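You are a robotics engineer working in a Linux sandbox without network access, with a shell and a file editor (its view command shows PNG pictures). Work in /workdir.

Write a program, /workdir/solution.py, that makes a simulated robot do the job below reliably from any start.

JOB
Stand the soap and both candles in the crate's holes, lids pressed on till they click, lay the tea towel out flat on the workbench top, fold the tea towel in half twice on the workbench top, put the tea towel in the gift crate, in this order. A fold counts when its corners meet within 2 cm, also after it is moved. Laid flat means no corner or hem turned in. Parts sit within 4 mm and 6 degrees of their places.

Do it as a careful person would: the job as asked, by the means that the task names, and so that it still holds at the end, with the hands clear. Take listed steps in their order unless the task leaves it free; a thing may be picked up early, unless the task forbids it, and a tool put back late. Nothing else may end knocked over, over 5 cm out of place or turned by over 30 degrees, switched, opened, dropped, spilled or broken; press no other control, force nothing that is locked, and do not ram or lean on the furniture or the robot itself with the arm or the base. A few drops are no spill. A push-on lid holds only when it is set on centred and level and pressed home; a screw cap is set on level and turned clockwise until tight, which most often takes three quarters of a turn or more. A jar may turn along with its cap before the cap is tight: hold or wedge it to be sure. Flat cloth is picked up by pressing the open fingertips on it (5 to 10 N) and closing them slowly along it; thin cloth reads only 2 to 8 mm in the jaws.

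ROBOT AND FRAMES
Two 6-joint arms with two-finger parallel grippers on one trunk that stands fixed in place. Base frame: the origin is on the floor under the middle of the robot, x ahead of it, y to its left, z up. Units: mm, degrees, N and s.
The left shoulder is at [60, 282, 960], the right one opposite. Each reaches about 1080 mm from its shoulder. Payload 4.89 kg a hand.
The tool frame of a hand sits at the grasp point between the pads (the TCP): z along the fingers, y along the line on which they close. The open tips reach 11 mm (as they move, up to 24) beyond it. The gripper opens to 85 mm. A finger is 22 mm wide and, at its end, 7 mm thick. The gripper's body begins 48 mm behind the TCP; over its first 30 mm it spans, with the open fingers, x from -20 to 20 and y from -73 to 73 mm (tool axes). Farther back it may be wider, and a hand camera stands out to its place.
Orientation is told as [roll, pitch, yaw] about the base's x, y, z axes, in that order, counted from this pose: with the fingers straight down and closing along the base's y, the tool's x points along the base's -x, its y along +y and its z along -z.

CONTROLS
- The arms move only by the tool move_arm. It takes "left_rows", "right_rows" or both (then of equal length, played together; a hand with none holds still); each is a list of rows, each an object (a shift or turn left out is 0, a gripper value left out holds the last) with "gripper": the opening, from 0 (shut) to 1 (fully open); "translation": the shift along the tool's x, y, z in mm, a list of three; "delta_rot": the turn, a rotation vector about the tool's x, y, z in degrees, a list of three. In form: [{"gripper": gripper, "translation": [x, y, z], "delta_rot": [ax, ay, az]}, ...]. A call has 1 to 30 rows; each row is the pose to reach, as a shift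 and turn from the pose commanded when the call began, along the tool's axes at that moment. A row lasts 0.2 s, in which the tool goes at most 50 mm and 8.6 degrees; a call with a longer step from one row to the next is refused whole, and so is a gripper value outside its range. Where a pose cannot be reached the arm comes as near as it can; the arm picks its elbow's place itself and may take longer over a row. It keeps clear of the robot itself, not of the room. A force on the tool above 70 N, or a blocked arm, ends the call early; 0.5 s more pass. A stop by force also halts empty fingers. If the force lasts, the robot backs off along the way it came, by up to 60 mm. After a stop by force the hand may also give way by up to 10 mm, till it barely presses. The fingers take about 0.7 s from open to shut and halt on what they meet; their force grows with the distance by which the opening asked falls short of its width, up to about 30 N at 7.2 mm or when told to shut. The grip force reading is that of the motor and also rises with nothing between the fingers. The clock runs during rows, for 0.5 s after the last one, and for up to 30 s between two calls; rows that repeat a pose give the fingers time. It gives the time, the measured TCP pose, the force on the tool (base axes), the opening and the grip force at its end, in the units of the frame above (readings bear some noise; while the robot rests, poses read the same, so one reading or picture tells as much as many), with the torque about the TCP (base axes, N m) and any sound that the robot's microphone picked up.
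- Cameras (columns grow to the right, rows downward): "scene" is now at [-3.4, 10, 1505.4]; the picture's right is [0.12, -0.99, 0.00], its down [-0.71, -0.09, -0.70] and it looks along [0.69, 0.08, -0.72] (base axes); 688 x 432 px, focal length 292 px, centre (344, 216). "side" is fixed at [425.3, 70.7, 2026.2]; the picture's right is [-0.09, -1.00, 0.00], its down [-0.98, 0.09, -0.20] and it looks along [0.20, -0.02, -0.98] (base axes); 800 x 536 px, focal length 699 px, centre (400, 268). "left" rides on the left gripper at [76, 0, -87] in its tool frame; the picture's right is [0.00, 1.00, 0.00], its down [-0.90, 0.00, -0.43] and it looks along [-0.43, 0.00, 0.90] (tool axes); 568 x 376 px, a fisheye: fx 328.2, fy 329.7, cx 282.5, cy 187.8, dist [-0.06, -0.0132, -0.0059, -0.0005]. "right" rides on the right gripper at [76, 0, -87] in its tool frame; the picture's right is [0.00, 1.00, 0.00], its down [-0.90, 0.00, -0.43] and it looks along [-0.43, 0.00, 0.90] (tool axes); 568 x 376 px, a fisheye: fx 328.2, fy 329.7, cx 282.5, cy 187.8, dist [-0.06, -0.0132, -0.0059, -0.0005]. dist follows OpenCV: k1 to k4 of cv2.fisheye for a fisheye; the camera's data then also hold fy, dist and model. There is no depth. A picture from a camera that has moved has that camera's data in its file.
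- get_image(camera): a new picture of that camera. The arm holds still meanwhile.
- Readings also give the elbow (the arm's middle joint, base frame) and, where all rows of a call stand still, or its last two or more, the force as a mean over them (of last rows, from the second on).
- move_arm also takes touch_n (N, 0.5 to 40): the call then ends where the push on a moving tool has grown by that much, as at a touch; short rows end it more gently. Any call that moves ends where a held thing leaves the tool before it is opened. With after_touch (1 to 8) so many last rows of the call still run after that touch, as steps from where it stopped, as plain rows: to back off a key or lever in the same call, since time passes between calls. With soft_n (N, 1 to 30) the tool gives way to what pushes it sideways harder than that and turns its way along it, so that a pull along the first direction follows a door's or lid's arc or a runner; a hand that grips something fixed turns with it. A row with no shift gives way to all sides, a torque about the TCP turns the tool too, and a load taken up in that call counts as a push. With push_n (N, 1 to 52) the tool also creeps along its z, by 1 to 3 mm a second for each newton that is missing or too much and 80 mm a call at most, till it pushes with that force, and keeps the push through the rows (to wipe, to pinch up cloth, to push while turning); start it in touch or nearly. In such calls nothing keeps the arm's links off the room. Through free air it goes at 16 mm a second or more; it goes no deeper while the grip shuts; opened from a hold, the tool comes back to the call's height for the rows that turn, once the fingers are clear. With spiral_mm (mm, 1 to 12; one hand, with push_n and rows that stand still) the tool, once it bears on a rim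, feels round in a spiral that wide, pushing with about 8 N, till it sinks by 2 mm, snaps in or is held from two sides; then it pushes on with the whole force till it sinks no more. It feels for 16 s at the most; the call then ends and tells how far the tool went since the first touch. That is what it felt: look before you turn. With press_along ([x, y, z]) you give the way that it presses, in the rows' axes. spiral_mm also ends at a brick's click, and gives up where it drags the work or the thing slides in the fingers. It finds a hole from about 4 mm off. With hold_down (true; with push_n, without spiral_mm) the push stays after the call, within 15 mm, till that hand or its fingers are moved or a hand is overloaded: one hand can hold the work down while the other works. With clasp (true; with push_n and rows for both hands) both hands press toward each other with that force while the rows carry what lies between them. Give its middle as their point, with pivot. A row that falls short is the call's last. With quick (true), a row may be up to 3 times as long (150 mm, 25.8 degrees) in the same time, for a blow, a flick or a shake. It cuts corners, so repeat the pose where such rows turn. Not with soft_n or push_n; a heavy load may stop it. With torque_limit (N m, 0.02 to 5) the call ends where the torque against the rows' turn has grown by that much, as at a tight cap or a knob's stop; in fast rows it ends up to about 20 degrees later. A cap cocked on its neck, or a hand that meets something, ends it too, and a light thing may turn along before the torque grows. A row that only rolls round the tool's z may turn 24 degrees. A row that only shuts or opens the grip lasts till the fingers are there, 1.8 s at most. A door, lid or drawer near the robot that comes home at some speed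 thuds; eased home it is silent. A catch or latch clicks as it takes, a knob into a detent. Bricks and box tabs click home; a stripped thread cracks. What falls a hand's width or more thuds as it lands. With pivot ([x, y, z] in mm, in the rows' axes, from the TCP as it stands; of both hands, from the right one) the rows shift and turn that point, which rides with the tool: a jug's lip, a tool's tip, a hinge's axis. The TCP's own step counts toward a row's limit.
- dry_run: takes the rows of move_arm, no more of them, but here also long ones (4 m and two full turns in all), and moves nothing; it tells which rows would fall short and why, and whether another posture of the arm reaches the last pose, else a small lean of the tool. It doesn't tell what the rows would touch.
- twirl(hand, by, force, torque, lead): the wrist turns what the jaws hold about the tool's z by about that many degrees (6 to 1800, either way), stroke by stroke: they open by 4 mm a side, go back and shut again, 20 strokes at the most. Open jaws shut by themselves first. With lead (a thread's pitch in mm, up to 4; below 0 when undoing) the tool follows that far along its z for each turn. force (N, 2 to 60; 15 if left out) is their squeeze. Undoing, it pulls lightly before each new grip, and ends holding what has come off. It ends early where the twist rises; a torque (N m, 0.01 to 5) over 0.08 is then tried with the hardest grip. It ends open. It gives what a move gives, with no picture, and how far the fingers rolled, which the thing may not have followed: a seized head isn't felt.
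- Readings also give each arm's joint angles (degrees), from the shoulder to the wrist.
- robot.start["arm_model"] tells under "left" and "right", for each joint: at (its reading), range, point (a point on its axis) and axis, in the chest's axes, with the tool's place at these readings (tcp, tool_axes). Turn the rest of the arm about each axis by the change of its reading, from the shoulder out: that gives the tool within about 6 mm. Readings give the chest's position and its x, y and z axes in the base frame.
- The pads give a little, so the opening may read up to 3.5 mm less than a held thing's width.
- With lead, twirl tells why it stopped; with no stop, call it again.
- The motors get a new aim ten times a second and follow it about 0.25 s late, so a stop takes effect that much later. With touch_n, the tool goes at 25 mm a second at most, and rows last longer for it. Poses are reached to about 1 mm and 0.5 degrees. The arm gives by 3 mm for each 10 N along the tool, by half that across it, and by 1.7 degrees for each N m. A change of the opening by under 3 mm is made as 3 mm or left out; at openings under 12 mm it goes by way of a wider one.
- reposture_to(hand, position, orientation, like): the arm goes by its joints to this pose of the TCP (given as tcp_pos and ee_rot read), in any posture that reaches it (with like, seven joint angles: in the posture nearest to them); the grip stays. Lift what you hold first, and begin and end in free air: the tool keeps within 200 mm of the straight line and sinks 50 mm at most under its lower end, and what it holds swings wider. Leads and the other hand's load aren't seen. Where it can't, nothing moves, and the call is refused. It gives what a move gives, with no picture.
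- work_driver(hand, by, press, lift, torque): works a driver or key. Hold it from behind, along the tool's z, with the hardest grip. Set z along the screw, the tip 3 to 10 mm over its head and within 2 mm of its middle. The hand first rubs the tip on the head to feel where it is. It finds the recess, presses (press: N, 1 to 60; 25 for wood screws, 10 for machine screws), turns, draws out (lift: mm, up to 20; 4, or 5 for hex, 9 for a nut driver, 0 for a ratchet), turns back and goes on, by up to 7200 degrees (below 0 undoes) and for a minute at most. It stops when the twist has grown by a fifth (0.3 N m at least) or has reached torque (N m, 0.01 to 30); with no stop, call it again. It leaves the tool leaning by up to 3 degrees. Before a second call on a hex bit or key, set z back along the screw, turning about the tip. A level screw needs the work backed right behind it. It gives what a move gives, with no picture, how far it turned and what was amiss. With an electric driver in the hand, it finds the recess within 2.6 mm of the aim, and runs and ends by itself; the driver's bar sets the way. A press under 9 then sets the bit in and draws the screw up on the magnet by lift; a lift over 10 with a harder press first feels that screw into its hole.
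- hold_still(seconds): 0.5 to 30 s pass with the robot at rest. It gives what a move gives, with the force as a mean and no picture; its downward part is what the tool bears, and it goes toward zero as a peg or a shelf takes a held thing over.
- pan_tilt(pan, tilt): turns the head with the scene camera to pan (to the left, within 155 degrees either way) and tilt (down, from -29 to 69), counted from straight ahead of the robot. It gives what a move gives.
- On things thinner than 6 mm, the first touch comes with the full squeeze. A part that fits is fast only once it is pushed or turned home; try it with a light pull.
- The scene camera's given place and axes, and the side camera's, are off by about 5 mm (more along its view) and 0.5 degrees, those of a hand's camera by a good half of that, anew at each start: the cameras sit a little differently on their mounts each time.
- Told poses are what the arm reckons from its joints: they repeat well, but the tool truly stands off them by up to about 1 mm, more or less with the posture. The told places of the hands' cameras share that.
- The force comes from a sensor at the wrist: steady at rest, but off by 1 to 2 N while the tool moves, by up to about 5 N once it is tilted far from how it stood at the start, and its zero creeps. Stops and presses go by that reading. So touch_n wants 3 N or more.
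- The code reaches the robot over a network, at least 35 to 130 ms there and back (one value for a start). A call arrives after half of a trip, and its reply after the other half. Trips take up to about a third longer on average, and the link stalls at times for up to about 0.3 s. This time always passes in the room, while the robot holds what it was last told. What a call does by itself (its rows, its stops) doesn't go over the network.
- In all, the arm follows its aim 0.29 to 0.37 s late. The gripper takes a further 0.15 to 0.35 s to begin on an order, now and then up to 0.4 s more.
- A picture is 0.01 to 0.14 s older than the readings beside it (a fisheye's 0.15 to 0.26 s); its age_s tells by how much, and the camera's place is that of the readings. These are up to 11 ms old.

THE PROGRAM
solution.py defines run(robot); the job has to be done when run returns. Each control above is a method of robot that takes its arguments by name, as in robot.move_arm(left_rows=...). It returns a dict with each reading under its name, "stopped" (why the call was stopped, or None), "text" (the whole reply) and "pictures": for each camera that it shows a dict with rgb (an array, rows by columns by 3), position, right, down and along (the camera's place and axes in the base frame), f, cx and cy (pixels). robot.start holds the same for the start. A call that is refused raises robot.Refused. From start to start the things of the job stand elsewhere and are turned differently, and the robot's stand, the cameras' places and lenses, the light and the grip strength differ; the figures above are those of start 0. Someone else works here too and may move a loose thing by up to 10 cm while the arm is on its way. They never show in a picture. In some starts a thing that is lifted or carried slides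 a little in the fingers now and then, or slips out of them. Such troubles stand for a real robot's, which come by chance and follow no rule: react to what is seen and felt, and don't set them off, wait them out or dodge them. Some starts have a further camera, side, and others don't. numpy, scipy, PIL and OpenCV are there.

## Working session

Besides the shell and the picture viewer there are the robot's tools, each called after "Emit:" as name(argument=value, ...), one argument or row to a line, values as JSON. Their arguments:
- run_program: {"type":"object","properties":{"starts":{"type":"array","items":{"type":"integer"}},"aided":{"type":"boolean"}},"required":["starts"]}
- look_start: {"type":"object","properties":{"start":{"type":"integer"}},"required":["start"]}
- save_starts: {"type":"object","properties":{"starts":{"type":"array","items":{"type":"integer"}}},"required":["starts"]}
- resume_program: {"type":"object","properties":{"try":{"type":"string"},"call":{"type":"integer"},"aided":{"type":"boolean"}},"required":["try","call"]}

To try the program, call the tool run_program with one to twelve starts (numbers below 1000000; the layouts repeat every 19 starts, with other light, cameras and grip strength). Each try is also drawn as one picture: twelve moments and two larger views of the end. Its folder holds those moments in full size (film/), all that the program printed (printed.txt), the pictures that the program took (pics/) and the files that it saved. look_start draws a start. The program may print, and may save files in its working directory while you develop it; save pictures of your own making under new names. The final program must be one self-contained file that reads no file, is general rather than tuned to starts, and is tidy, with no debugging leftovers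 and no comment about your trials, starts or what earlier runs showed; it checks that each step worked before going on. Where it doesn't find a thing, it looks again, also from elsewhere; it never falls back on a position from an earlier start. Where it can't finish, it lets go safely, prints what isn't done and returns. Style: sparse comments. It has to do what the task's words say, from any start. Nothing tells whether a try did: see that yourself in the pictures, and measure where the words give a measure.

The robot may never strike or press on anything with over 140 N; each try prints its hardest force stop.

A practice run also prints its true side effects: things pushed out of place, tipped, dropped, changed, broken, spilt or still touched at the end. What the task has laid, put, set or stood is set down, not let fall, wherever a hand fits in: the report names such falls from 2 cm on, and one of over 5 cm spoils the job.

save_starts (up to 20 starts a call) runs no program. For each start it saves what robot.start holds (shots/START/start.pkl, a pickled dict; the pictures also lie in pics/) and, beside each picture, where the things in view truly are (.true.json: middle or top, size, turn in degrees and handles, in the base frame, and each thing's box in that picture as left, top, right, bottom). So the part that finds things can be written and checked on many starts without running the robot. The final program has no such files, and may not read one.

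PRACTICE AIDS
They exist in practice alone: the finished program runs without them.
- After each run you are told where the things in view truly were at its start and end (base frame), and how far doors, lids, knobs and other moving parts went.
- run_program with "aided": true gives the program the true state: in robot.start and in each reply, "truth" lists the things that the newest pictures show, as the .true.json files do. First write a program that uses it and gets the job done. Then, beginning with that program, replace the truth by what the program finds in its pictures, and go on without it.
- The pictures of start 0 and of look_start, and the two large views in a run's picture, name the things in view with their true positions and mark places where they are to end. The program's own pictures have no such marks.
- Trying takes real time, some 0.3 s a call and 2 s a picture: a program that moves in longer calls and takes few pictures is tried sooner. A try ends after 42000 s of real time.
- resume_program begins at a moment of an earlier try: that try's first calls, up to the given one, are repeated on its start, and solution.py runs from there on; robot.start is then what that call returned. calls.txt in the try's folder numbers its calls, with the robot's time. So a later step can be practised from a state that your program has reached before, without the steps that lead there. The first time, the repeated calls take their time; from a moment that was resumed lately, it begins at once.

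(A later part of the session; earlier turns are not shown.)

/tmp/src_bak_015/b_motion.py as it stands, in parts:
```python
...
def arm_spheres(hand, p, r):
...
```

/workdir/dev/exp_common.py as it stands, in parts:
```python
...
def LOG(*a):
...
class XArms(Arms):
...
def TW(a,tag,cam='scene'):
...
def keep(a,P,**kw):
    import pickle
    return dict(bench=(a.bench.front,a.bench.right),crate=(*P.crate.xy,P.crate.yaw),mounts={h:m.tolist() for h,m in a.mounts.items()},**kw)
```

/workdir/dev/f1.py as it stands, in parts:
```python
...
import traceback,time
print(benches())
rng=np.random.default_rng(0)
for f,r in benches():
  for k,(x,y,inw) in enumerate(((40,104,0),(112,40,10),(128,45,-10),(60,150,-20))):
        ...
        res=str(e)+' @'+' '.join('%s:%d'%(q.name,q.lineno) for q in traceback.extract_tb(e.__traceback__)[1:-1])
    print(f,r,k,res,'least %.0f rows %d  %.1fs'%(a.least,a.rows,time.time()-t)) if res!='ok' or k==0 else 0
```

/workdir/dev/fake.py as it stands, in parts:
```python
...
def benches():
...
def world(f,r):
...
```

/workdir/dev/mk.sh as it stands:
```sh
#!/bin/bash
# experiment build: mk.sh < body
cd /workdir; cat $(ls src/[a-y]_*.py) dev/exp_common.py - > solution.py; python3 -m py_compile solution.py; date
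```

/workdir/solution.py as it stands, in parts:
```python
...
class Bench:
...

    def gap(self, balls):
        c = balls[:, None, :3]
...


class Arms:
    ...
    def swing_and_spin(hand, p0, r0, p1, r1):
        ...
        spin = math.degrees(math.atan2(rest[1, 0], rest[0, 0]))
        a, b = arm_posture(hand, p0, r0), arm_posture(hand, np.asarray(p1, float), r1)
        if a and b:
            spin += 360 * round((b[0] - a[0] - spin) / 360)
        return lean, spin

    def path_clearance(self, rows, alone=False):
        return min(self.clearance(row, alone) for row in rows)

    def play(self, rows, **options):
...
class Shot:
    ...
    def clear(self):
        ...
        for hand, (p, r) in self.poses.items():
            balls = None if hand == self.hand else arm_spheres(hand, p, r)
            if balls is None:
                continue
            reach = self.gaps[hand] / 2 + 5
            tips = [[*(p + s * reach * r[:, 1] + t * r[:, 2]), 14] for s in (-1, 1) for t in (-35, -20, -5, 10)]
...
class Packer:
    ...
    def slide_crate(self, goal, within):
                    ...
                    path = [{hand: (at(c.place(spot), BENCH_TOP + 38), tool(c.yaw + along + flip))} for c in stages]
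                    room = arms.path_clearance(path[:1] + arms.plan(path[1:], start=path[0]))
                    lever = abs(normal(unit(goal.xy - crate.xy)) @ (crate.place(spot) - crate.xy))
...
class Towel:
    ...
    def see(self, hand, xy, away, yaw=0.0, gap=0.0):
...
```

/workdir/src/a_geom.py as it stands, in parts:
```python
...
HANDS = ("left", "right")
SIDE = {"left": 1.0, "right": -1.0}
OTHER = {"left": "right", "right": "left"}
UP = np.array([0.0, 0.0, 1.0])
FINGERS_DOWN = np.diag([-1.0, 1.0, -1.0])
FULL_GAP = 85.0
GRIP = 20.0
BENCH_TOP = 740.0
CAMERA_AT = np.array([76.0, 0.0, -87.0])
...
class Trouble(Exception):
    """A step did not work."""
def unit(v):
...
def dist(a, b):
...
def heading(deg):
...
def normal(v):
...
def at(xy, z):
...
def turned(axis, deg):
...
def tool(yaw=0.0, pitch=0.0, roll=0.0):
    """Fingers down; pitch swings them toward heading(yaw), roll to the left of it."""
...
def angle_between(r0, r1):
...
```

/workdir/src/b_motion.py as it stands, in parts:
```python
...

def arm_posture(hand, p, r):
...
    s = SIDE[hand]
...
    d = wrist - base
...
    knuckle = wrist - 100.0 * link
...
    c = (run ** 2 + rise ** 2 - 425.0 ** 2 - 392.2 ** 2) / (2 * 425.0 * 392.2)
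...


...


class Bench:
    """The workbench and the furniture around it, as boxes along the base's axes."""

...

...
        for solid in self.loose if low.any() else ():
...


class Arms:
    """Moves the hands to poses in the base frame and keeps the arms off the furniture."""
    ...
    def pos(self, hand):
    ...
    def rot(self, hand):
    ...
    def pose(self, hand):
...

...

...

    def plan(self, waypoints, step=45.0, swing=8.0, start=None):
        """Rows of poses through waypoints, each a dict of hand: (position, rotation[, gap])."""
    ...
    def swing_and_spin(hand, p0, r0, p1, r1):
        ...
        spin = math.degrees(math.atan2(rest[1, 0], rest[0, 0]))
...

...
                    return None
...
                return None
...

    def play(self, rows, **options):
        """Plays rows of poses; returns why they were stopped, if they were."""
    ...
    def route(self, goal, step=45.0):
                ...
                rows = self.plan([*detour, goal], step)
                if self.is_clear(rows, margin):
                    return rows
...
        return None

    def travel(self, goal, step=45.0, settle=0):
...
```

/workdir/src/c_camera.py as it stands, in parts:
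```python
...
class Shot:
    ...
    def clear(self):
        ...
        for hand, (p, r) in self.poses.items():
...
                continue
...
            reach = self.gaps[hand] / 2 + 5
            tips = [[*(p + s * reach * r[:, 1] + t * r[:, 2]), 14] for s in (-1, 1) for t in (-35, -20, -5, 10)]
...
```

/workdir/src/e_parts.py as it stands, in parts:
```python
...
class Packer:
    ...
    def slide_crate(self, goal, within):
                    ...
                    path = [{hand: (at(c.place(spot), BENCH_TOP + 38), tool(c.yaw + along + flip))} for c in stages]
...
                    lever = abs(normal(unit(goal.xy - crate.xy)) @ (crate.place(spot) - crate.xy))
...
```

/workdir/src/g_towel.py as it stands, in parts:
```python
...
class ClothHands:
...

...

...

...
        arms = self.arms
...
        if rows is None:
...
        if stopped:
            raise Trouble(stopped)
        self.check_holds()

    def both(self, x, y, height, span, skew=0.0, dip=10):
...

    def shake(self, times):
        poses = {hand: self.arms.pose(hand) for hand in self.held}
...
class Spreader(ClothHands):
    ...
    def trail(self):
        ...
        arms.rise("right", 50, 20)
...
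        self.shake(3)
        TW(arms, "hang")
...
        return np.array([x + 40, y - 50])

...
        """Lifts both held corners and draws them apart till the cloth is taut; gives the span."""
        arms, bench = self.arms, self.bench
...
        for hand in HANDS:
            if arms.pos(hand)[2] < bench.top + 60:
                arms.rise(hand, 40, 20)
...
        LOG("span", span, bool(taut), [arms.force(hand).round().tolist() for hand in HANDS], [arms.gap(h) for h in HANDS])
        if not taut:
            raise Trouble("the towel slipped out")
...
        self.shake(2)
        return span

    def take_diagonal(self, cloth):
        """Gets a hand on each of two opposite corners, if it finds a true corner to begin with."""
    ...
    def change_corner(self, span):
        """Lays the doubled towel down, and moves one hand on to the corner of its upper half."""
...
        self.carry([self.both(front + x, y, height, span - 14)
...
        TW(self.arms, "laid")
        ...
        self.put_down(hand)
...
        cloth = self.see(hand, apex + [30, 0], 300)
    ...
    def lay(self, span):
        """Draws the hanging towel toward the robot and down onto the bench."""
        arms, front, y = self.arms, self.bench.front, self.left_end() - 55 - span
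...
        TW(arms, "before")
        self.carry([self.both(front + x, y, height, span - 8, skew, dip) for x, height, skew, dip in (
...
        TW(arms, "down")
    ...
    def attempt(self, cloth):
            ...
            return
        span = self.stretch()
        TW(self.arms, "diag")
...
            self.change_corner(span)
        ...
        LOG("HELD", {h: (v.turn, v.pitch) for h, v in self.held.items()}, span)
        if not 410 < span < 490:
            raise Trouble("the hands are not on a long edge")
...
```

```bash
cd /workdir && cp -r src /tmp/src_bak_015 && python3 - <<'E'
s=open('src/b_motion.py').read()
old=s[s.index("def arm_posture"):s.index("class Bench:")]
new='''def arm_posture(hand, p, r):
    """For one or many poses: spheres that cover the arm, elbow up; the wrist's roll; whether it gets there."""
    s = SIDE[hand]
    x, y, z = np.moveaxis(r, -1, 0)
    wrist = p - 242.0 * z
    base = np.array([60.0, 420.0 * s, 960.0]) + 0 * wrist
    d = wrist - base
    rho = np.hypot(d[..., :1], d[..., 1:2])
    phi = np.arctan2(d[..., 1:2], d[..., :1]) + s * np.arcsin(134.5 / np.maximum(rho, 135))
    ahead = np.concatenate([np.cos(phi), np.sin(phi), 0 * phi], -1)
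    out = s * np.cross(UP, ahead)
    link = s * np.cross(z, out)
    size = np.linalg.norm(link, axis=-1, keepdims=True)
    link = link / np.maximum(size, 1e-6)
    knuckle = wrist - 100.0 * link
    run, rise = ((knuckle - base) * ahead).sum(-1, keepdims=True), (knuckle - base)[..., 2:]
    c = (run ** 2 + rise ** 2 - 425.0 ** 2 - 392.2 ** 2) / (2 * 425.0 * 392.2)
    lift = np.arctan2(rise, run) + np.arctan2(392.2 * np.sqrt(np.maximum(1 - c ** 2, 0)), 425.0 + 392.2 * c)
    elbow = base + 425.0 * (np.cos(lift) * ahead + np.sin(lift) * UP)
    spin = np.degrees(np.arctan2((np.cross(x, link) * z).sum(-1), -(link * x).sum(-1)))
    links = [(base - 138 * out, elbow - 138 * out, 62, 9), (elbow - 158 * out, elbow - 7 * out, 65, 4),
             (elbow - 7 * out, knuckle + 127 * out, 45, 14), (knuckle + 148 * out, knuckle, 50, 6),
             (knuckle - 15 * link, wrist, 48, 5), (wrist - 15 * z, p - 130 * z, 46, 5),
             (p - 92 * z - 40 * y, p - 92 * z + 40 * y, 32, 5), (p - 62 * z - 52 * y, p - 62 * z + 52 * y, 21, 8),
             (p - 108 * z + 40 * x, p - 100 * z + 84 * x, 25, 4)]
    centres = np.concatenate([np.linspace(a, b, n, axis=-2) for a, b, _, n in links], -2)
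    radii = np.concatenate([np.full(n, float(radius)) for _, _, radius, n in links])
    reached = ((rho > 170) & (size > 0.25) & (c > -0.9) & (c < 0.95))[..., 0] & (abs(spin) < 168)
    return centres, radii, spin, reached


def apart(centres, radii, others):
    """Least distance between two arms."""
    squares = ((centres ** 2).sum(-1)[..., None] + (others ** 2).sum(-1) - 2 * centres @ others.T).clip(0)
    return (np.sqrt(squares) - radii[:, None] - radii).min((-1, -2)) - 15


'''
s=s.replace(old,new)
old=s[s.index("    def gap(self, balls):"):s.index("class Arms:")]
new='''    def gap(self, centres, radii):
        squares = np.inf
        for box in self.boxes:
            outside = np.maximum(np.maximum(box[:3] - centres, centres - box[3:]), 0)
            squares = np.minimum(squares, np.einsum("...i,...i", outside, outside))
        gaps = np.sqrt(squares)
        low = centres[..., 2] < self.top + 180
        for solid in self.loose if low.any() else ():
            gaps[low] = np.minimum(gaps[low], solid.gap(centres[low]))
        return (gaps - radii).min(-1)


'''
s=s.replace(old,new)
old=s[s.index("    def clearance(self"):s.index("    def plan(self")]
new='''    def room(self, hand, p, r, other=None):
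        """For one or many poses: the arm's distance from the furniture, and from the other arm at its pose."""
        centres, radii, _, reached = arm_posture(hand, p, r)
        least = self.bench.gap(centres, radii)
        if other is not None:
            least = np.minimum(least, apart(centres, radii, arm_posture(OTHER[hand], *other[:2])[0]))
        return np.where(reached, least, -1000.0)

    def clearance(self, poses):
        return min(float(self.room(hand, np.asarray(p, float), r, poses.get(OTHER[hand], self.pose(OTHER[hand]))))
                   for hand, (p, r, *_) in poses.items())

'''
s=s.replace(old,new)
s=s.replace('''        a, b = arm_posture(hand, p0, r0), arm_posture(hand, np.asarray(p1, float), r1)
        if a and b:
            spin += 360 * round((b[0] - a[0] - spin) / 360)
        return lean, spin

    def path_clearance(self, rows, alone=False):
        return min(self.clearance(row, alone) for row in rows)
''','''        needed = arm_posture(hand, np.asarray(p1, float), r1)[2] - arm_posture(hand, p0, r0)[2]
        return lean, spin + 360 * round((needed - spin) / 360)

    def bend(self, rows, free_end=False):
        """Leans and turns the hands about their fingertips, as little as keeps the arms clear; None if nothing does."""
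        shape = (15, 15, 7)
        offsets = (np.indices(shape).reshape(3, -1).T - np.array(shape) // 2) * [8.0, 8.0, 15.0]
        turns = Rotation.from_rotvec(offsets * [1, 1, 0], degrees=True).as_matrix() @ Rotation.from_rotvec(
            offsets * [0, 0, 1], degrees=True).as_matrix()
        effort, straight = np.linalg.norm(offsets, axis=1), len(offsets) // 2
        change = 14.0 * abs(np.indices((3, 3, 3)) - 1).sum(0)
        rows = [{hand: self.pose(hand) for hand in rows[0]}, *rows]
        bent = [{} for _ in range(2 * len(rows))]
        for hand in sorted(rows[0], reverse=True):
            least = min(7.0, self.clearance({hand: self.pose(hand)}) - 1,
                        7.0 if free_end else max(self.clearance(rows[-1]) - 1, 0.0))
            totals, poses = [np.where(effort == 0, 0.0, np.inf)], []
            for k, row in enumerate(bent):
                p, r, *gap = rows[k // 2][hand]
                other = row.get(OTHER[hand]) if len(rows[0]) > 1 else self.pose(OTHER[hand])
                turned_r = turns @ r
                poses.append((p + GRIP * (r[:, 2] - turned_r[:, :, 2]), turned_r, gap))
                before = ndimage.grey_erosion(totals[-1].reshape(shape), structure=-change, mode="nearest").ravel()
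                room, open_ = np.full(len(offsets), -np.inf), before < before.min() + 1500
                if k % 2 == 0 or other is None or len(rows[0]) > 1:
                    room[open_] = self.room(hand, poses[-1][0][open_], turned_r[open_], other)
                else:
                    room[open_] = self.room(hand, poses[-1][0][open_], turned_r[open_], other)
                totals.append(np.where(room >= least, before + effort + 3 * (20 - room.clip(0, 20)), np.inf))
                if not np.isfinite(totals[-1]).any():
                    return None
            best = int(np.argmin(totals[-1])) if free_end else straight
            if not np.isfinite(totals[-1][best]):
                return None
            for row, (p, r, gap), total in zip(bent[::-1], poses[::-1], totals[-2::-1]):
                row[hand] = (p[best], r[best], *gap)
                steps = abs(offsets - offsets[best]) / [8.0, 8.0, 15.0]
                best = int(np.argmin(np.where(steps.max(1) < 1.5, total + 14.0 * steps.sum(1), np.inf)))
        return [row for last, row in zip([rows[0], *bent], bent)
                if any(dist(last[hand][0], row[hand][0]) + angle_between(last[hand][1], row[hand][1]) > 0.1
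                       for hand in row)] or rows[-1:]
''')
s=s.replace('''                if k % 2 == 0 or other is None or len(rows[0]) > 1:
                    room[open_] = self.room(hand, poses[-1][0][open_], turned_r[open_], other)
                else:
                    room[open_] = self.room(hand, poses[-1][0][open_], turned_r[open_], other)
''','''                room[open_] = self.room(hand, poses[-1][0][open_], turned_r[open_], other)
''')
s=s.replace('''                if self.is_clear(rows, margin):
                    return rows
        return None
''','''                if self.is_clear(rows, margin):
                    return rows
        for detour in detours[0], detours[3]:
            rows = self.bend(self.plan([*detour, goal], step)) if self.clearance(goal) > 0 else None
            if rows is not None:
                return self.plan(rows, step)
        return None
''')
open('src/b_motion.py','w').write(s)
s=open('src/a_geom.py').read()
s=s.replace("FULL_GAP = 85.0\n","FULL_GAP = 85.0\nGRIP = 20.0\n")
open('src/a_geom.py','w').write(s)
s=open('src/c_camera.py').read()
s=s.replace('''            balls = None if hand == self.hand else arm_spheres(hand, p, r)
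            if balls is None:
                continue
''','''            if hand == self.hand:
                continue
            balls = np.column_stack(arm_posture(hand, p, r)[:2])
''')
open('src/c_camera.py','w').write(s)
s=open('src/e_parts.py').read()
s=s.replace("room = arms.path_clearance(path[:1] + arms.plan(path[1:], start=path[0]))","room = min(map(arms.clearance, path[:1] + arms.plan(path[1:], start=path[0])))")
open('src/e_parts.py','w').write(s)

s=open('src/g_towel.py').read()
old=s[s.index("    def holding(self"):s.index("    def shake(self")]
new='''    def grip(self, hand):
        return self.arms.pos(hand) + GRIP * self.arms.rot(hand)[:, 2]

    def holding(self, hand, point, inward, dip):
        """The pose that has the pinch at a point, with the held corner's cloth leading inward and dipping."""
        r = turned(at(normal(heading(inward)), 0), dip) @ tool(inward + self.held[hand].turn)
        return np.asarray(point, float) - GRIP * r[:, 2], r

    def carry(self, waypoints, step=25.0, free_end=True, settle=0):
        arms = self.arms
        rows = arms.bend(arms.plan(waypoints, step, 7.0), free_end)
        if rows is None:
            raise Trouble("there is no room to carry the towel")
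        rows = arms.plan(rows, 1.5 * step, 8.0)
        stopped = arms.play(rows + rows[-1:] * settle)
        if stopped:
            raise Trouble(stopped)
        self.check_holds()

    def both(self, x, y, height, span, skew=0.0, dip=10):
        """Both pinches in a line, the right one at y."""
        return {hand: self.holding(hand, [x, y + span * (hand == "left"), self.bench.top + height],
                                   -SIDE[hand] * (90 - skew), dip) for hand in HANDS}

'''
s=s.replace(old,new)
s=s.replace('''        p = arms.pos("right")
        self.carry([{"right": ([(p[0] + x) / 2, max((p[1] + y) / 2, bench.right + 250), bench.top + 260], 90, 30)},
                    {"right": ([x, y, bench.top + 590], 90, 40)}], step=30)
''','''        p = self.grip("right")
        half = [(p[0] + x) / 2, max((p[1] + y) / 2, bench.right + 250), bench.top + 240]
        self.carry([{"right": self.holding("right", point, 90, 40)} for point in (half, [x, y, bench.top + 575])], 30)
''')
s=s.replace('''        self.carry([{"right": ([x, y - aside, bench.top + up], 90, 40)}
                    for aside, up in ((20, 535), (130, 450), (280, 330), (410, 240))])''','''        self.carry([{"right": self.holding("right", [x, y - aside, bench.top + up], 90, 40)}
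                    for aside, up in ((20, 520), (130, 435), (280, 315), (420, 225))])''')
old=s[s.index("    def stretch(self"):s.index("    def take_diagonal")]
new='''    def stretch(self):
        """Lifts both held corners and draws them apart till the cloth is taut; gives the span."""
        arms, bench = self.arms, self.bench
        span = np.clip(dist(*map(self.grip, HANDS)), 370, 410) - 20
        for hand in HANDS:
            if arms.pos(hand)[2] < bench.top + 60:
                arms.rise(hand, 40, 20)
        self.carry([self.both(bench.front + 140, bench.right + 120, 340, span)], settle=2)
        p, r = arms.pose("left")
        way = unit(self.grip("left") - self.grip("right"))
        taut = arms.move({"left": (p + (570 - span) * way, r)}, step=4, touch_n=3.5)
        span = dist(*map(self.grip, HANDS))
        LOG("span", span, bool(taut), [arms.force(hand).round().tolist() for hand in HANDS], [arms.gap(h) for h in HANDS])
        if not taut:
            raise Trouble("the towel slipped out")
        arms.move({"left": (arms.pos("left") - 12 * way, r)})
        self.shake(2)
        return span

'''
s=s.replace(old,new)
s=s.replace('''        front, y = self.bench.front, self.left_end() - 300
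        self.carry([self.both(front + x, y, height, span - 14)
                    for x, height in ((30, 330), (40, 260), (140, 170), (290, 80))], step=22)''','''        front, y = self.bench.front, self.left_end() - 45 - span
        self.carry([self.both(front + x, y, height, span - 14)
                    for x, height in ((30, 310), (40, 240), (140, 150), (290, 60))], 22)''')
s=s.replace("apex = np.array([front + 100, y + SIDE[hand] * 110])","apex = np.array([front + 100, y + span / 2 + SIDE[hand] * 110])")
s=s.replace('''self.left_end() - 280
        self.carry([self.both(front + 335, y, 335, span - 12)], settle=4)''','''self.left_end() - 55 - span
        self.carry([self.both(front + 335, y, 315, span - 12)], settle=4)''')
s=s.replace("(325, 295, 10, 10), (200, 185, 30, 10), (100, 80, 45, 10), (55, 40, 45, 0), (42, 29, 45, 0))], step=18)","(325, 275, 10, 10), (200, 165, 30, 10), (100, 60, 45, 10), (55, 20, 45, 0), (42, 9, 45, 0))], 18)")
s=s.replace("self.stretch(360)","self.stretch()").replace("if span > 480:","if span > 490:").replace("400 < span < 480","410 < span < 490")
open('src/g_towel.py','w').write(s)
E
grep -n "arm_spheres\|alone\|path_clearance" src/*.py; sed -i "s/if 'touch_n' in o and s.taut and len(row)==2 and/if 'touch_n' in o and s.taut and/" dev/fake.py; time python3 dev/f1.py
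```

```text
Still running in the background as job /tmp/bash_jobs.1000/bd73fd1f7073 (pid 3900).
```

```bash
kill -- -$(cat /tmp/bash_jobs.1000/bd73fd1f7073/pid); cat /tmp/bash_jobs.1000/bd73fd1f7073/stdout | head -30; cd /workdir; nproc; cat > dev/f0.py <<'E'
from fake import *
import time
B,a,P=world(468,-480)
p=np.array([600,-300,900.]); r=tool(20,10)
t=time.time(); [a.clearance({'right':(p,r)}) for _ in range(100)]; print('single ms',(time.time()-t)*10)
R=np.tile(r,(1575,1,1)); PP=np.tile(p,(1575,1))
t=time.time(); c=arm_posture('right',PP,R); print('posture',time.time()-t)
t=time.time(); B.gap(*c[:2]); print('gap',time.time()-t)
t=time.time(); apart(c[0],c[1],c[0][0]); print('apart',time.time()-t)
E
timeout 100 python3 dev/f0.py
```

```text
2
single ms 0.6415176391601562
posture 0.0017020702362060547
gap 0.024268388748168945
apart 0.0920100212097168
```

```bash
cd /workdir && python3 - <<'E'
s=open('src/b_motion.py').read()
old=s[s.index("def apart("):s.index("class Bench:")]
new='''def apart(centres, radii, others):
    """Least distance between two arms, from the middle of the forearms on."""
    centres, radii, others = centres[..., 19:, :], radii[19:], others[19:]
    squares = ((centres ** 2).sum(-1)[..., None] + (others ** 2).sum(-1) - 2 * centres @ others.T).clip(0)
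    return (np.sqrt(squares) - radii[:, None] - radii).min((-1, -2)) - 15


'''
s=s.replace(old,new)
old=s[s.index("    def bend(self"):s.index("    def play(self")]
new='''    def bend(self, rows, free_end=False):
        """Leans and turns the hands about their fingertips, as little as keeps the arms clear; None if nothing does."""
        start = {hand: self.pose(hand) for hand in rows[0]}
        rows = [dict(row) for row in (start, *rows) for _ in range(2)]
        for hand in sorted(start, reverse=True):
            others = [self.pose(OTHER[hand]) if len(start) == 1 else row["right"] if hand == "left" else None
                      for row in rows]
            least = min(7.0, self.clearance({hand: start[hand]}) - 1)
            if not free_end:
                least = min(least, max(self.room(hand, *rows[-1][hand][:2], others[-1]) - 1, 0.0))
            for beam in (100, 900):
                path = self.lean_along(hand, [row[hand] for row in rows], others, least, beam, free_end)
                if path:
                    break
            else:
                return None
            for row, pose in zip(rows, path):
                row[hand] = (*pose, *row[hand][2:])
        return [row for last, row in zip([start, *rows], rows)
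                if any(dist(last[hand][0], row[hand][0]) + angle_between(last[hand][1], row[hand][1]) > 0.1
                       for hand in row)] or rows[-1:]

    def lean_along(self, hand, poses, others, least, beam, free_end):
        """The cheapest walk over a lattice of leans and turns, a step at the most from pose to pose."""
        shape, spacing = (15, 15, 7), np.array([8.0, 8.0, 15.0])
        cells = np.indices(shape).reshape(3, -1).T - np.array(shape) // 2
        turns = (Rotation.from_rotvec(cells * spacing * [1, 1, 0], degrees=True)
                 * Rotation.from_rotvec(cells * spacing * [0, 0, 1], degrees=True)).as_matrix()
        effort = np.linalg.norm(cells * spacing, axis=1)
        change = 14.0 * abs(np.indices((3, 3, 3)) - 1).sum(0)

        def leaned(pose, k):
            r = turns[k] @ pose[1]
            return pose[0] + GRIP * (pose[1][:, 2] - r[..., 2]), r

        totals = [np.where(effort == 0, 0.0, 1e9)]
        for pose, other in zip(poses, others):
            cost = effort + ndimage.grey_erosion(totals[-1].reshape(shape), structure=-change, mode="nearest").ravel()
            tried = np.argsort(cost)[:min(beam, (cost < 1e9).sum())]
            room = self.room(hand, *leaned(pose, tried), other)
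            if not (room >= least).any():
                return None
            totals.append(np.full(len(cells), 1e9))
            totals[-1][tried] = np.where(room >= least, cost[tried] + 3 * (20 - room.clip(0, 20)), 1e9)
        k = np.argmin(totals[-1] if free_end else effort)
        if totals[-1][k] >= 1e9:
            return None
        path = []
        for pose, total in zip(poses[::-1], totals[-2::-1]):
            path.append(leaned(pose, k))
            steps = abs(cells - cells[k])
            k = np.argmin(np.where(steps.max(1) <= 1, total + 14.0 * steps.sum(1), np.inf))
        return path[::-1]

'''
s=s.replace(old,new)
open('src/b_motion.py','w').write(s)
s=open('dev/f1.py').read()
s=s.replace("for f,r in benches():","for f,r in benches()[int(sys.argv[1])::2]:").replace("print(benches())\n","").replace("time.time()-t)) if res!='ok' or k==0 else 0","time.time()-t),flush=True)")
open('dev/f1.py','w').write(s)
E
export OMP_NUM_THREADS=1 OPENBLAS_NUM_THREADS=1; (timeout 500 python3 dev/f1.py 0 > /tmp/a0.txt 2>&1 &  timeout 500 python3 dev/f1.py 1 > /tmp/a1.txt 2>&1; wait); cat /tmp/a0.txt /tmp/a1.txt | sort | cut -c1-170
```

```text
418 -380 0 ok least 5 rows 378  2.4s
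418 -380 1 ok least 9 rows 403  3.6s
418 -380 2 the towel cannot be reached @attempt:1563 least 41 rows 7  2.2s
418 -380 3 ok least 16 rows 385  2.4s
418 -430 0 ok least 5 rows 371  2.3s
418 -430 1 ok least 8 rows 388  3.0s
418 -430 2 ok least 5 rows 382  2.8s
418 -430 3 ok least 8 rows 375  2.2s
418 -480 0 ok least 5 rows 365  2.2s
418 -480 1 ok least 11 rows 376  2.4s
418 -480 2 ok least 5 rows 370  2.3s
418 -480 3 ok least 12 rows 369  2.2s
418 -530 0 ok least 5 rows 361  2.1s
418 -530 1 ok least 9 rows 369  2.5s
418 -530 2 ok least 5 rows 368  2.4s
418 -530 3 ok least 10 rows 370  2.2s
418 -580 0 ok least 5 rows 355  2.1s
418 -580 1 ok least 9 rows 363  2.3s
418 -580 2 ok least 5 rows 360  2.4s
418 -580 3 ok least 16 rows 364  2.2s
468 -380 0 ok least 5 rows 375  2.3s
468 -380 1 ok least 8 rows 405  3.2s
468 -380 2 the towel cannot be reached @attempt:1563 least 41 rows 7  2.3s
468 -380 3 ok least 6 rows 380  2.5s
468 -480 0 ok least 5 rows 364  2.3s
468 -480 1 ok least 14 rows 369  2.4s
468 -480 2 ok least 5 rows 370  2.5s
468 -480 3 ok least 11 rows 374  2.2s
468 -530 0 ok least 5 rows 359  2.2s
468 -530 1 ok least 10 rows 367  2.4s
468 -530 2 ok least 5 rows 374  2.3s
468 -530 3 ok least 9 rows 369  2.3s
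518 -380 0 ok least 5 rows 386  2.6s
518 -380 1 ok least 8 rows 406  3.3s
518 -380 2 the towel cannot be reached @attempt:1563 least 41 rows 7  2.6s
518 -380 3 ok least 16 rows 385  2.5s
518 -480 0 ok least 5 rows 370  2.2s
518 -480 1 ok least 13 rows 372  2.6s
518 -480 2 ok least 5 rows 374  2.9s
518 -480 3 ok least 10 rows 371  2.3s
568 -480 0 ok least 5 rows 366  2.3s
568 -480 1 ok least 10 rows 374  2.6s
568 -480 2 ok least 5 rows 379  2.6s
568 -480 3 ok least 16 rows 380  2.2s
568 -530 0 ok least 5 rows 362  2.4s
568 -530 1 ok least 14 rows 367  2.4s
568 -530 2 ok least 5 rows 373  2.5s
568 -530 3 ok least 16 rows 375  2.2s
```

```bash
cd /workdir && cat >> dev/exp_common.py <<'E'
def guarded(f):
    def run(robot):
        try: f(robot)
        except Exception as e:
            import traceback
            LOG('CRASH',repr(e)[:200],' '.join('%s:%d'%(q.name,q.lineno) for q in traceback.extract_tb(e.__traceback__)))
    return run
def restore(robot,st,n=0):
    a=XArms(robot); a.n=n; a.bench=Bench(*st['bench'],740.0); a.mounts={h:np.array(m) for h,m in st['mounts'].items()}
    P=Packer(a); P.crate=Crate(st['crate'][:2],st['crate'][2]); a.bench.loose=P.crate.walls()
    return a,P
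E
python3 - <<'E'
s=open('/workdir/dev/exp_common.py').read()
s=s.replace("return dict(bench=(a.bench.front,a.bench.right),crate=(*P.crate.xy,P.crate.yaw),mounts={h:m.tolist() for h,m in a.mounts.items()},**kw)","return dict(bench=(float(a.bench.front),float(a.bench.right)),crate=np.round([*P.crate.xy,P.crate.yaw],1).tolist(),mounts={h:m.round(2).tolist() for h,m in a.mounts.items()},**kw)")
open('/workdir/dev/exp_common.py','w').write(s)
E
bash dev/mk.sh <<'E'
@guarded
def run(robot):
    a=XArms(robot); P=Packer(a)
    P.find_room(); B=a.bench
    P.make_room(640); P.park('left')
    LOG('STATE',keep(a,P))
    T=Spreader(a,P)
    for n in range(3):
        try:
            c=T.see('right',[B.front+190,B.right+170],360) if n==0 else T.survey()
            TW(a,'start'); LOG([((k.tip-[B.front,B.right]).round().tolist(),k.true) for k in c.corners])
            T.done=False
            T.attempt(c)
            if not T.held and a.gap('left')>50 and a.gap('right')>50 and a.pos('left')[2]<900: break
        except Trouble:
            TW(a,'trouble')
            if T.held: T.put_down(*T.held)
    c=T.survey(); LOG('END',c.area,[((k.tip-[B.front,B.right]).round().tolist(),k.true) for k in c.corners])
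E
```

```text
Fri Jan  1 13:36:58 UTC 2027
```

Emit:
run_program(
  starts=[0,17,2,4,8,14,13,11],
  aided=true,
)

```text
start 0: the program ran to its end; ended at 249 s after 107 calls; force stops 0; side effects: none; picture: runs/016_start0/film.png
truly, at the start (base frame, mm): green potted candle middle [751.0, 101.0, 770.0], turned 78.0 degrees; green potted candle middle [788.0, 281.0, 770.0], turned 78.0 degrees; purple soap bar middle [796.0, 186.0, 770.0], turned 86.0 degrees; wooden candle lid middle [850.0, 103.0, 756.0], turned 78.0 degrees; wooden candle lid middle [879.0, 240.0, 756.0], turned 78.0 degrees; tea towel middle [767.0, -413.0, 762.0], its own corners [[737.0, -435.0, 741.0], [875.0, -393.0, 741.0], [761.0, -353.0, 772.0], [607.0, -426.0, 741.0]], 18% lying open; workbench top top [798.0, 60.0, 740.0], turned -90.0 degrees; gift crate top [815.0, 182.0, 746.0], turned 78.0 degrees; gift crate middle [781.0, 189.0, 756.0], turned 78.0 degrees; candle pyramid leaflet middle [1001.0, 280.0, 991.0], turned -90.0 degrees; yellow baby t-shirt middle [828.0, 550.0, 763.0], its own corners (two of the hem, then the upper outer ends) [[884.0, 501.0, 775.0], [732.0, 500.0, 742.0], [814.0, 646.0, 741.0], [903.0, 518.0, 767.0]], the middle of its top edge [895.0, 505.0, 742.0], 25% lying open
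truly, at the end (base frame, mm): green potted candle middle [756.0, 178.0, 770.0], turned 83.0 degrees; green potted candle middle [778.0, 361.0, 770.0], turned 83.0 degrees; purple soap bar middle [794.0, 266.0, 770.0], turned 91.0 degrees; wooden candle lid middle [855.0, 188.0, 756.0], turned 83.0 degrees; wooden candle lid middle [872.0, 327.0, 756.0], turned 83.0 degrees; tea towel middle [663.0, -168.0, 749.0], its own corners [[873.0, -298.0, 741.0], [605.0, 22.0, 762.0], [587.0, 17.0, 763.0], [639.0, -430.0, 750.0]], 55% lying open; workbench top top [798.0, 60.0, 740.0], turned -90.0 degrees; gift crate top [814.0, 264.0, 746.0], turned 83.0 degrees; ribbon rack leaflet middle [1001.0, -160.0, 991.0], turned -90.0 degrees; gift crate middle [779.0, 268.0, 756.0], turned 83.0 degrees

start 17: the program ran to its end; ended at 354 s after 154 calls; force stops 0; side effects: none; picture: runs/016_start17/film.png
truly, at the start (base frame, mm): green potted candle middle [629.0, 197.0, 770.0], turned -48.0 degrees; green potted candle middle [753.0, 60.0, 770.0], turned -48.0 degrees; purple soap bar middle [671.0, 111.0, 770.0], turned -40.0 degrees; wooden candle lid middle [572.0, 116.0, 756.0], turned -48.0 degrees; wooden candle lid middle [666.0, 12.0, 756.0], turned -48.0 degrees; tea towel middle [715.0, -431.0, 765.0], its own corners [[697.0, -460.0, 741.0], [823.0, -387.0, 741.0], [679.0, -371.0, 772.0], [578.0, -487.0, 741.0]], 17% lying open; workbench top top [698.0, 60.0, 740.0], turned -90.0 degrees; gift crate top [656.0, 97.0, 746.0], turned -48.0 degrees; candle pyramid leaflet middle [901.0, 280.0, 991.0], turned -90.0 degrees; gift crate middle [682.0, 121.0, 756.0], turned -48.0 degrees; ribbon rack leaflet middle [901.0, -160.0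, 991.0], turned -90.0 degrees; yellow baby t-shirt middle [728.0, 550.0, 763.0], its own corners (two of the hem, then the upper outer ends) [[784.0, 501.0, 775.0], [632.0, 500.0, 742.0], [714.0, 646.0, 741.0], [803.0, 518.0, 767.0]], the middle of its top edge [795.0, 505.0, 742.0], 25% lying open
truly, at the end (base frame, mm): green potted candle middle [687.0, 369.0, 770.0], turned -86.0 degrees; green potted candle middle [700.0, 185.0, 770.0], turned -86.0 degrees; purple soap bar middle [667.0, 275.0, 770.0], turned -78.0 degrees; wooden candle lid middle [592.0, 340.0, 756.0], turned -86.0 degrees; wooden candle lid middle [602.0, 200.0, 756.0], turned -86.0 degrees; tea towel middle [732.0, -149.0, 745.0], its own corners [[764.0, 97.0, 761.0], [623.0, -304.0, 744.0], [746.0, -423.0, 741.0], [563.0, -4.0, 743.0]], 55% lying open; workbench top top [698.0, 60.0, 740.0], turned -90.0 degrees; gift crate top [647.0, 273.0, 746.0], turned -86.0 degrees; ribbon rack leaflet middle [901.0, -160.0, 991.0], turned -90.0 degrees

start 2: the program ran to its end; ended at 122 s after 63 calls; force stops 0; side effects: none; picture: runs/016_start2/film.png
truly, at the start (base frame, mm): green potted candle middle [537.0, 231.0, 770.0], turned -14.0 degrees; green potted candle middle [715.0, 188.0, 770.0], turned -14.0 degrees; purple soap bar middle [620.0, 183.0, 770.0], turned -6.0 degrees; wooden candle lid middle [535.0, 132.0, 756.0], turned -14.0 degrees; wooden candle lid middle [671.0, 99.0, 756.0], turned -14.0 degrees; tea towel middle [647.0, -420.0, 765.0], its own corners [[623.0, -433.0, 741.0], [760.0, -403.0, 741.0], [636.0, -349.0, 777.0], [479.0, -421.0, 741.0]], 18% lying open; workbench top top [648.0, 10.0, 740.0], turned -90.0 degrees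; gift crate top [615.0, 164.0, 746.0], turned -14.0 degrees; ribbon rack leaflet middle [851.0, -210.0, 991.0], turned -90.0 degrees; gift crate middle [623.0, 198.0, 756.0], turned -14.0 degrees; candle pyramid leaflet middle [851.0, 230.0, 991.0], turned -90.0 degrees
truly, at the end (base frame, mm): green potted candle middle [534.0, 244.0, 770.0], turned -7.0 degrees; green potted candle middle [716.0, 221.0, 770.0], turned -7.0 degrees; purple soap bar middle [622.0, 206.0, 770.0], turned 1.0 degrees; wooden candle lid middle [543.0, 145.0, 756.0], turned -7.0 degrees; wooden candle lid middle [682.0, 128.0, 756.0], turned -7.0 degrees; tea towel middle [552.0, -469.0, 761.0], its own corners [[524.0, -465.0, 755.0], [569.0, -482.0, 743.0], [564.0, -522.0, 806.0], [591.0, -535.0, 741.0]], 13% lying open; workbench top top [648.0, 10.0, 740.0], turned -90.0 degrees; gift crate top [619.0, 186.0, 746.0], turned -7.0 degrees; ribbon rack leaflet middle [851.0, -210.0, 991.0], turned -90.0 degrees; gift crate middle [623.0, 221.0, 756.0], turned -7.0 degrees

start 4: the program ran to its end; ended at 133 s after 57 calls; force stops 0; side effects: none; picture: runs/016_start4/film.png
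truly, at the start (base frame, mm): green potted candle middle [699.0, 239.0, 770.0], turned 86.0 degrees; green potted candle middle [710.0, 422.0, 770.0], turned 86.0 degrees; purple soap bar middle [731.0, 329.0, 770.0], turned 94.0 degrees; wooden candle lid middle [797.0, 255.0, 756.0], turned 86.0 degrees; wooden candle lid middle [805.0, 394.0, 756.0], turned 86.0 degrees; tea towel middle [789.0, -335.0, 765.0], its own corners [[757.0, -355.0, 741.0], [900.0, -317.0, 741.0], [785.0, -273.0, 769.0], [633.0, -347.0, 741.0]], 18% lying open; workbench top top [748.0, 110.0, 740.0], turned -90.0 degrees; gift crate top [751.0, 328.0, 746.0], turned 86.0 degrees; gift crate middle [716.0, 330.0, 756.0], turned 86.0 degrees; candle pyramid leaflet middle [951.0, 330.0, 991.0], turned -90.0 degrees; ribbon rack leaflet middle [951.0, -110.0, 991.0], turned -90.0 degrees; yellow baby t-shirt middle [778.0, 600.0, 763.0], its own corners (two of the hem, then the upper outer ends) [[834.0, 551.0, 775.0], [682.0, 550.0, 742.0], [764.0, 696.0, 741.0], [853.0, 568.0, 767.0]], the middle of its top edge [845.0, 555.0, 742.0], 25% lying open
truly, at the end (base frame, mm): green potted candle middle [699.0, 239.0, 770.0], turned 86.0 degrees; green potted candle middle [710.0, 422.0, 770.0], turned 86.0 degrees; purple soap bar middle [731.0, 329.0, 770.0], turned 94.0 degrees; wooden candle lid middle [797.0, 255.0, 756.0], turned 86.0 degrees; wooden candle lid middle [805.0, 394.0, 756.0], turned 86.0 degrees; tea towel middle [618.0, -133.0, 744.0], its own corners [[745.0, -235.0, 741.0], [572.0, 147.0, 741.0], [818.0, -61.0, 741.0], [535.0, -403.0, 741.0]], 57% lying open; workbench top top [748.0, 110.0, 740.0], turned -90.0 degrees; gift crate top [751.0, 328.0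, 746.0], turned 86.0 degrees; ribbon rack leaflet middle [951.0, -110.0, 991.0], turned -90.0 degrees; gift crate middle [716.0, 330.0, 756.0], turned 86.0 degrees

start 8: the program ran to its end; ended at 146 s after 65 calls; force stops 0; side effects: none; picture: runs/016_start8/film.png
truly, at the start (base frame, mm): green potted candle middle [639.0, 136.0, 770.0], turned 31.0 degrees; green potted candle middle [797.0, 230.0, 770.0], turned 31.0 degrees; purple soap bar middle [732.0, 160.0, 770.0], turned 39.0 degrees; wooden candle lid middle [708.0, 64.0, 756.0], turned 31.0 degrees; wooden candle lid middle [828.0, 136.0, 756.0], turned 31.0 degrees; tea towel middle [735.0, -319.0, 765.0], its own corners [[729.0, -353.0, 741.0], [817.0, -234.0, 741.0], [690.0, -274.0, 768.0], [614.0, -427.0, 741.0]], 19% lying open; workbench top top [748.0, 110.0, 740.0], turned -90.0 degrees; gift crate top [742.0, 143.0, 746.0], turned 31.0 degrees; candle pyramid leaflet middle [951.0, 330.0, 991.0], turned -90.0 degrees; gift crate middle [724.0, 173.0, 756.0], turned 31.0 degrees; ribbon rack leaflet middle [951.0, -110.0, 991.0], turned -90.0 degrees
truly, at the end (base frame, mm): green potted candle middle [633.0, 323.0, 770.0], turned 5.0 degrees; green potted candle middle [816.0, 340.0, 770.0], turned 5.0 degrees; purple soap bar middle [727.0, 305.0, 770.0], turned 13.0 degrees; wooden candle lid middle [664.0, 228.0, 756.0], turned 5.0 degrees; wooden candle lid middle [803.0, 242.0, 756.0], turned 5.0 degrees; tea towel middle [620.0, -81.0, 747.0], its own corners [[802.0, -270.0, 741.0], [627.0, 45.0, 741.0], [552.0, 100.0, 741.0], [567.0, -301.0, 741.0]], 53% lying open; workbench top top [748.0, 110.0, 740.0], turned -90.0 degrees; gift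 crate top [729.0, 285.0, 746.0], turned 5.0 degrees; ribbon rack leaflet middle [951.0, -110.0, 991.0], turned -90.0 degrees; gift crate middle [725.0, 320.0, 756.0], turned 5.0 degrees

start 14: the program ran to its end; ended at 173 s after 81 calls; force stops 0; side effects: gift towel on the floor; picture: runs/016_start14/film.png
truly, at the start (base frame, mm): green potted candle middle [626.0, 171.0, 770.0], turned 86.0 degrees; green potted candle middle [638.0, 354.0, 770.0], turned 86.0 degrees; purple soap bar middle [659.0, 261.0, 770.0], turned 94.0 degrees; wooden candle lid middle [724.0, 186.0, 756.0], turned 86.0 degrees; wooden candle lid middle [734.0, 326.0, 756.0], turned 86.0 degrees; tea towel middle [684.0, -299.0, 765.0], its own corners [[678.0, -331.0, 741.0], [769.0, -223.0, 741.0], [653.0, -237.0, 763.0], [548.0, -383.0, 741.0]], 18% lying open; workbench top top [648.0, 160.0, 740.0], turned -90.0 degrees; gift crate top [679.0, 259.0, 746.0], turned 86.0 degrees; ribbon rack leaflet middle [851.0, -60.0, 991.0], turned -90.0 degrees; gift crate middle [644.0, 262.0, 756.0], turned 86.0 degrees; candle pyramid leaflet middle [851.0, 380.0, 991.0], turned -90.0 degrees
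truly, at the end (base frame, mm): green potted candle middle [625.0, 283.0, 770.0], turned 86.0 degrees; green potted candle middle [638.0, 466.0, 770.0], turned 86.0 degrees; purple soap bar middle [658.0, 373.0, 770.0], turned 94.0 degrees; wooden candle lid middle [723.0, 298.0, 756.0], turned 86.0 degrees; wooden candle lid middle [733.0, 438.0, 756.0], turned 86.0 degrees; tea towel middle [392.0, 164.0, 12.0], its own corners [[334.0, 341.0, 1.0], [367.0, 31.0, 25.0], [507.0, 253.0, 3.0], [554.0, 112.0, 4.0]], 30% lying open; workbench top top [648.0, 160.0, 740.0], turned -90.0 degrees; gift crate top [678.0, 371.0, 746.0], turned 86.0 degrees; ribbon rack leaflet middle [851.0, -60.0, 991.0], turned -90.0 degrees; gift crate middle [643.0, 374.0, 756.0], turned 86.0 degrees

start 13: the program ran to its end; ended at 259 s after 116 calls; force stops 0; side effects: none; picture: runs/016_start13/film.png
truly, at the start (base frame, mm): green potted candle middle [668.0, 474.0, 770.0], turned -90.0 degrees; green potted candle middle [668.0, 290.0, 770.0], turned -90.0 degrees; purple soap bar middle [641.0, 382.0, 770.0], turned -82.0 degrees; wooden candle lid middle [571.0, 452.0, 756.0], turned -90.0 degrees; wooden candle lid middle [571.0, 312.0, 756.0], turned -90.0 degrees; tea towel middle [602.0, -181.0, 763.0], its own corners [[572.0, -201.0, 741.0], [717.0, -156.0, 741.0], [585.0, -120.0, 777.0], [432.0, -201.0, 741.0]], 19% lying open; workbench top top [648.0, 210.0, 740.0], turned -90.0 degrees; gift crate top [621.0, 382.0, 746.0], turned -90.0 degrees; ribbon rack leaflet middle [851.0, -10.0, 991.0], turned -90.0 degrees; candle pyramid leaflet middle [851.0, 430.0, 991.0], turned -90.0 degrees; gift crate middle [656.0, 382.0, 756.0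], turned -90.0 degrees; yellow baby t-shirt middle [678.0, 700.0, 763.0], its own corners (two of the hem, then the upper outer ends) [[734.0, 651.0, 775.0], [582.0, 650.0, 742.0], [664.0, 796.0, 741.0], [753.0, 668.0, 767.0]], the middle of its top edge [745.0, 655.0, 742.0], 25% lying open
truly, at the end (base frame, mm): green potted candle middle [668.0, 505.0, 770.0], turned -90.0 degrees; green potted candle middle [668.0, 321.0, 770.0], turned -90.0 degrees; purple soap bar middle [641.0, 413.0, 770.0], turned -82.0 degrees; wooden candle lid middle [571.0, 483.0, 756.0], turned -90.0 degrees; wooden candle lid middle [571.0, 343.0, 756.0], turned -90.0 degrees; tea towel middle [579.0, -145.0, 750.0], its own corners [[549.0, -253.0, 741.0], [580.0, 89.0, 741.0], [498.0, 13.0, 741.0], [528.0, -339.0, 745.0]], 37% lying open; workbench top top [648.0, 210.0, 740.0], turned -90.0 degrees; gift crate top [621.0, 413.0, 746.0], turned -90.0 degrees; ribbon rack leaflet middle [851.0, -10.0, 991.0], turned -90.0 degrees

start 11: the program ran to its end; ended at 79 s after 47 calls; force stops 0; side effects: none; picture: runs/016_start11/film.png
truly, at the start (base frame, mm): green potted candle middle [662.0, 322.0, 770.0], turned 78.0 degrees; green potted candle middle [701.0, 501.0, 770.0], turned 78.0 degrees; purple soap bar middle [708.0, 406.0, 770.0], turned 86.0 degrees; wooden candle lid middle [761.0, 322.0, 756.0], turned 78.0 degrees; wooden candle lid middle [791.0, 459.0, 756.0], turned 78.0 degrees; tea towel middle [721.0, -302.0, 763.0], its own corners [[705.0, -324.0, 741.0], [830.0, -252.0, 741.0], [686.0, -243.0, 775.0], [571.0, -351.0, 741.0]], 19% lying open; workbench top top [697.0, 210.0, 740.0], turned -90.0 degrees;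 gift crate top [727.0, 402.0, 746.0], turned 78.0 degrees; gift crate middle [693.0, 409.0, 756.0], turned 78.0 degrees; candle pyramid leaflet middle [901.0, 430.0, 991.0], turned -90.0 degrees; yellow baby t-shirt middle [728.0, 700.0, 763.0], its own corners (two of the hem, then the upper outer ends) [[784.0, 652.0, 775.0], [632.0, 650.0, 742.0], [714.0, 796.0, 741.0], [803.0, 669.0, 767.0]], the middle of its top edge [794.0, 655.0, 742.0], 25% lying open; ribbon rack leaflet middle [901.0, -10.0, 991.0], turned -90.0 degrees
truly, at the end (base frame, mm): green potted candle middle [671.0, 329.0, 770.0], turned 84.0 degrees; green potted candle middle [692.0, 512.0, 770.0], turned 84.0 degrees; purple soap bar middle [708.0, 417.0, 770.0], turned 92.0 degrees; wooden candle lid middle [770.0, 340.0, 756.0], turned 84.0 degrees; wooden candle lid middle [786.0, 479.0, 756.0], turned 84.0 degrees; tea towel middle [721.0, -302.0, 763.0], its own corners [[705.0, -324.0, 741.0], [830.0, -252.0, 741.0], [686.0, -243.0, 775.0], [571.0, -351.0, 741.0]], 19% lying open; workbench top top [697.0, 210.0, 740.0], turned -90.0 degrees; gift crate top [728.0, 415.0, 746.0], turned 84.0 degrees; ribbon rack leaflet middle [901.0, -10.0, 991.0], turned -90.0 degrees; gift crate middle [693.0, 419.0, 756.0], turned 84.0 degrees
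```

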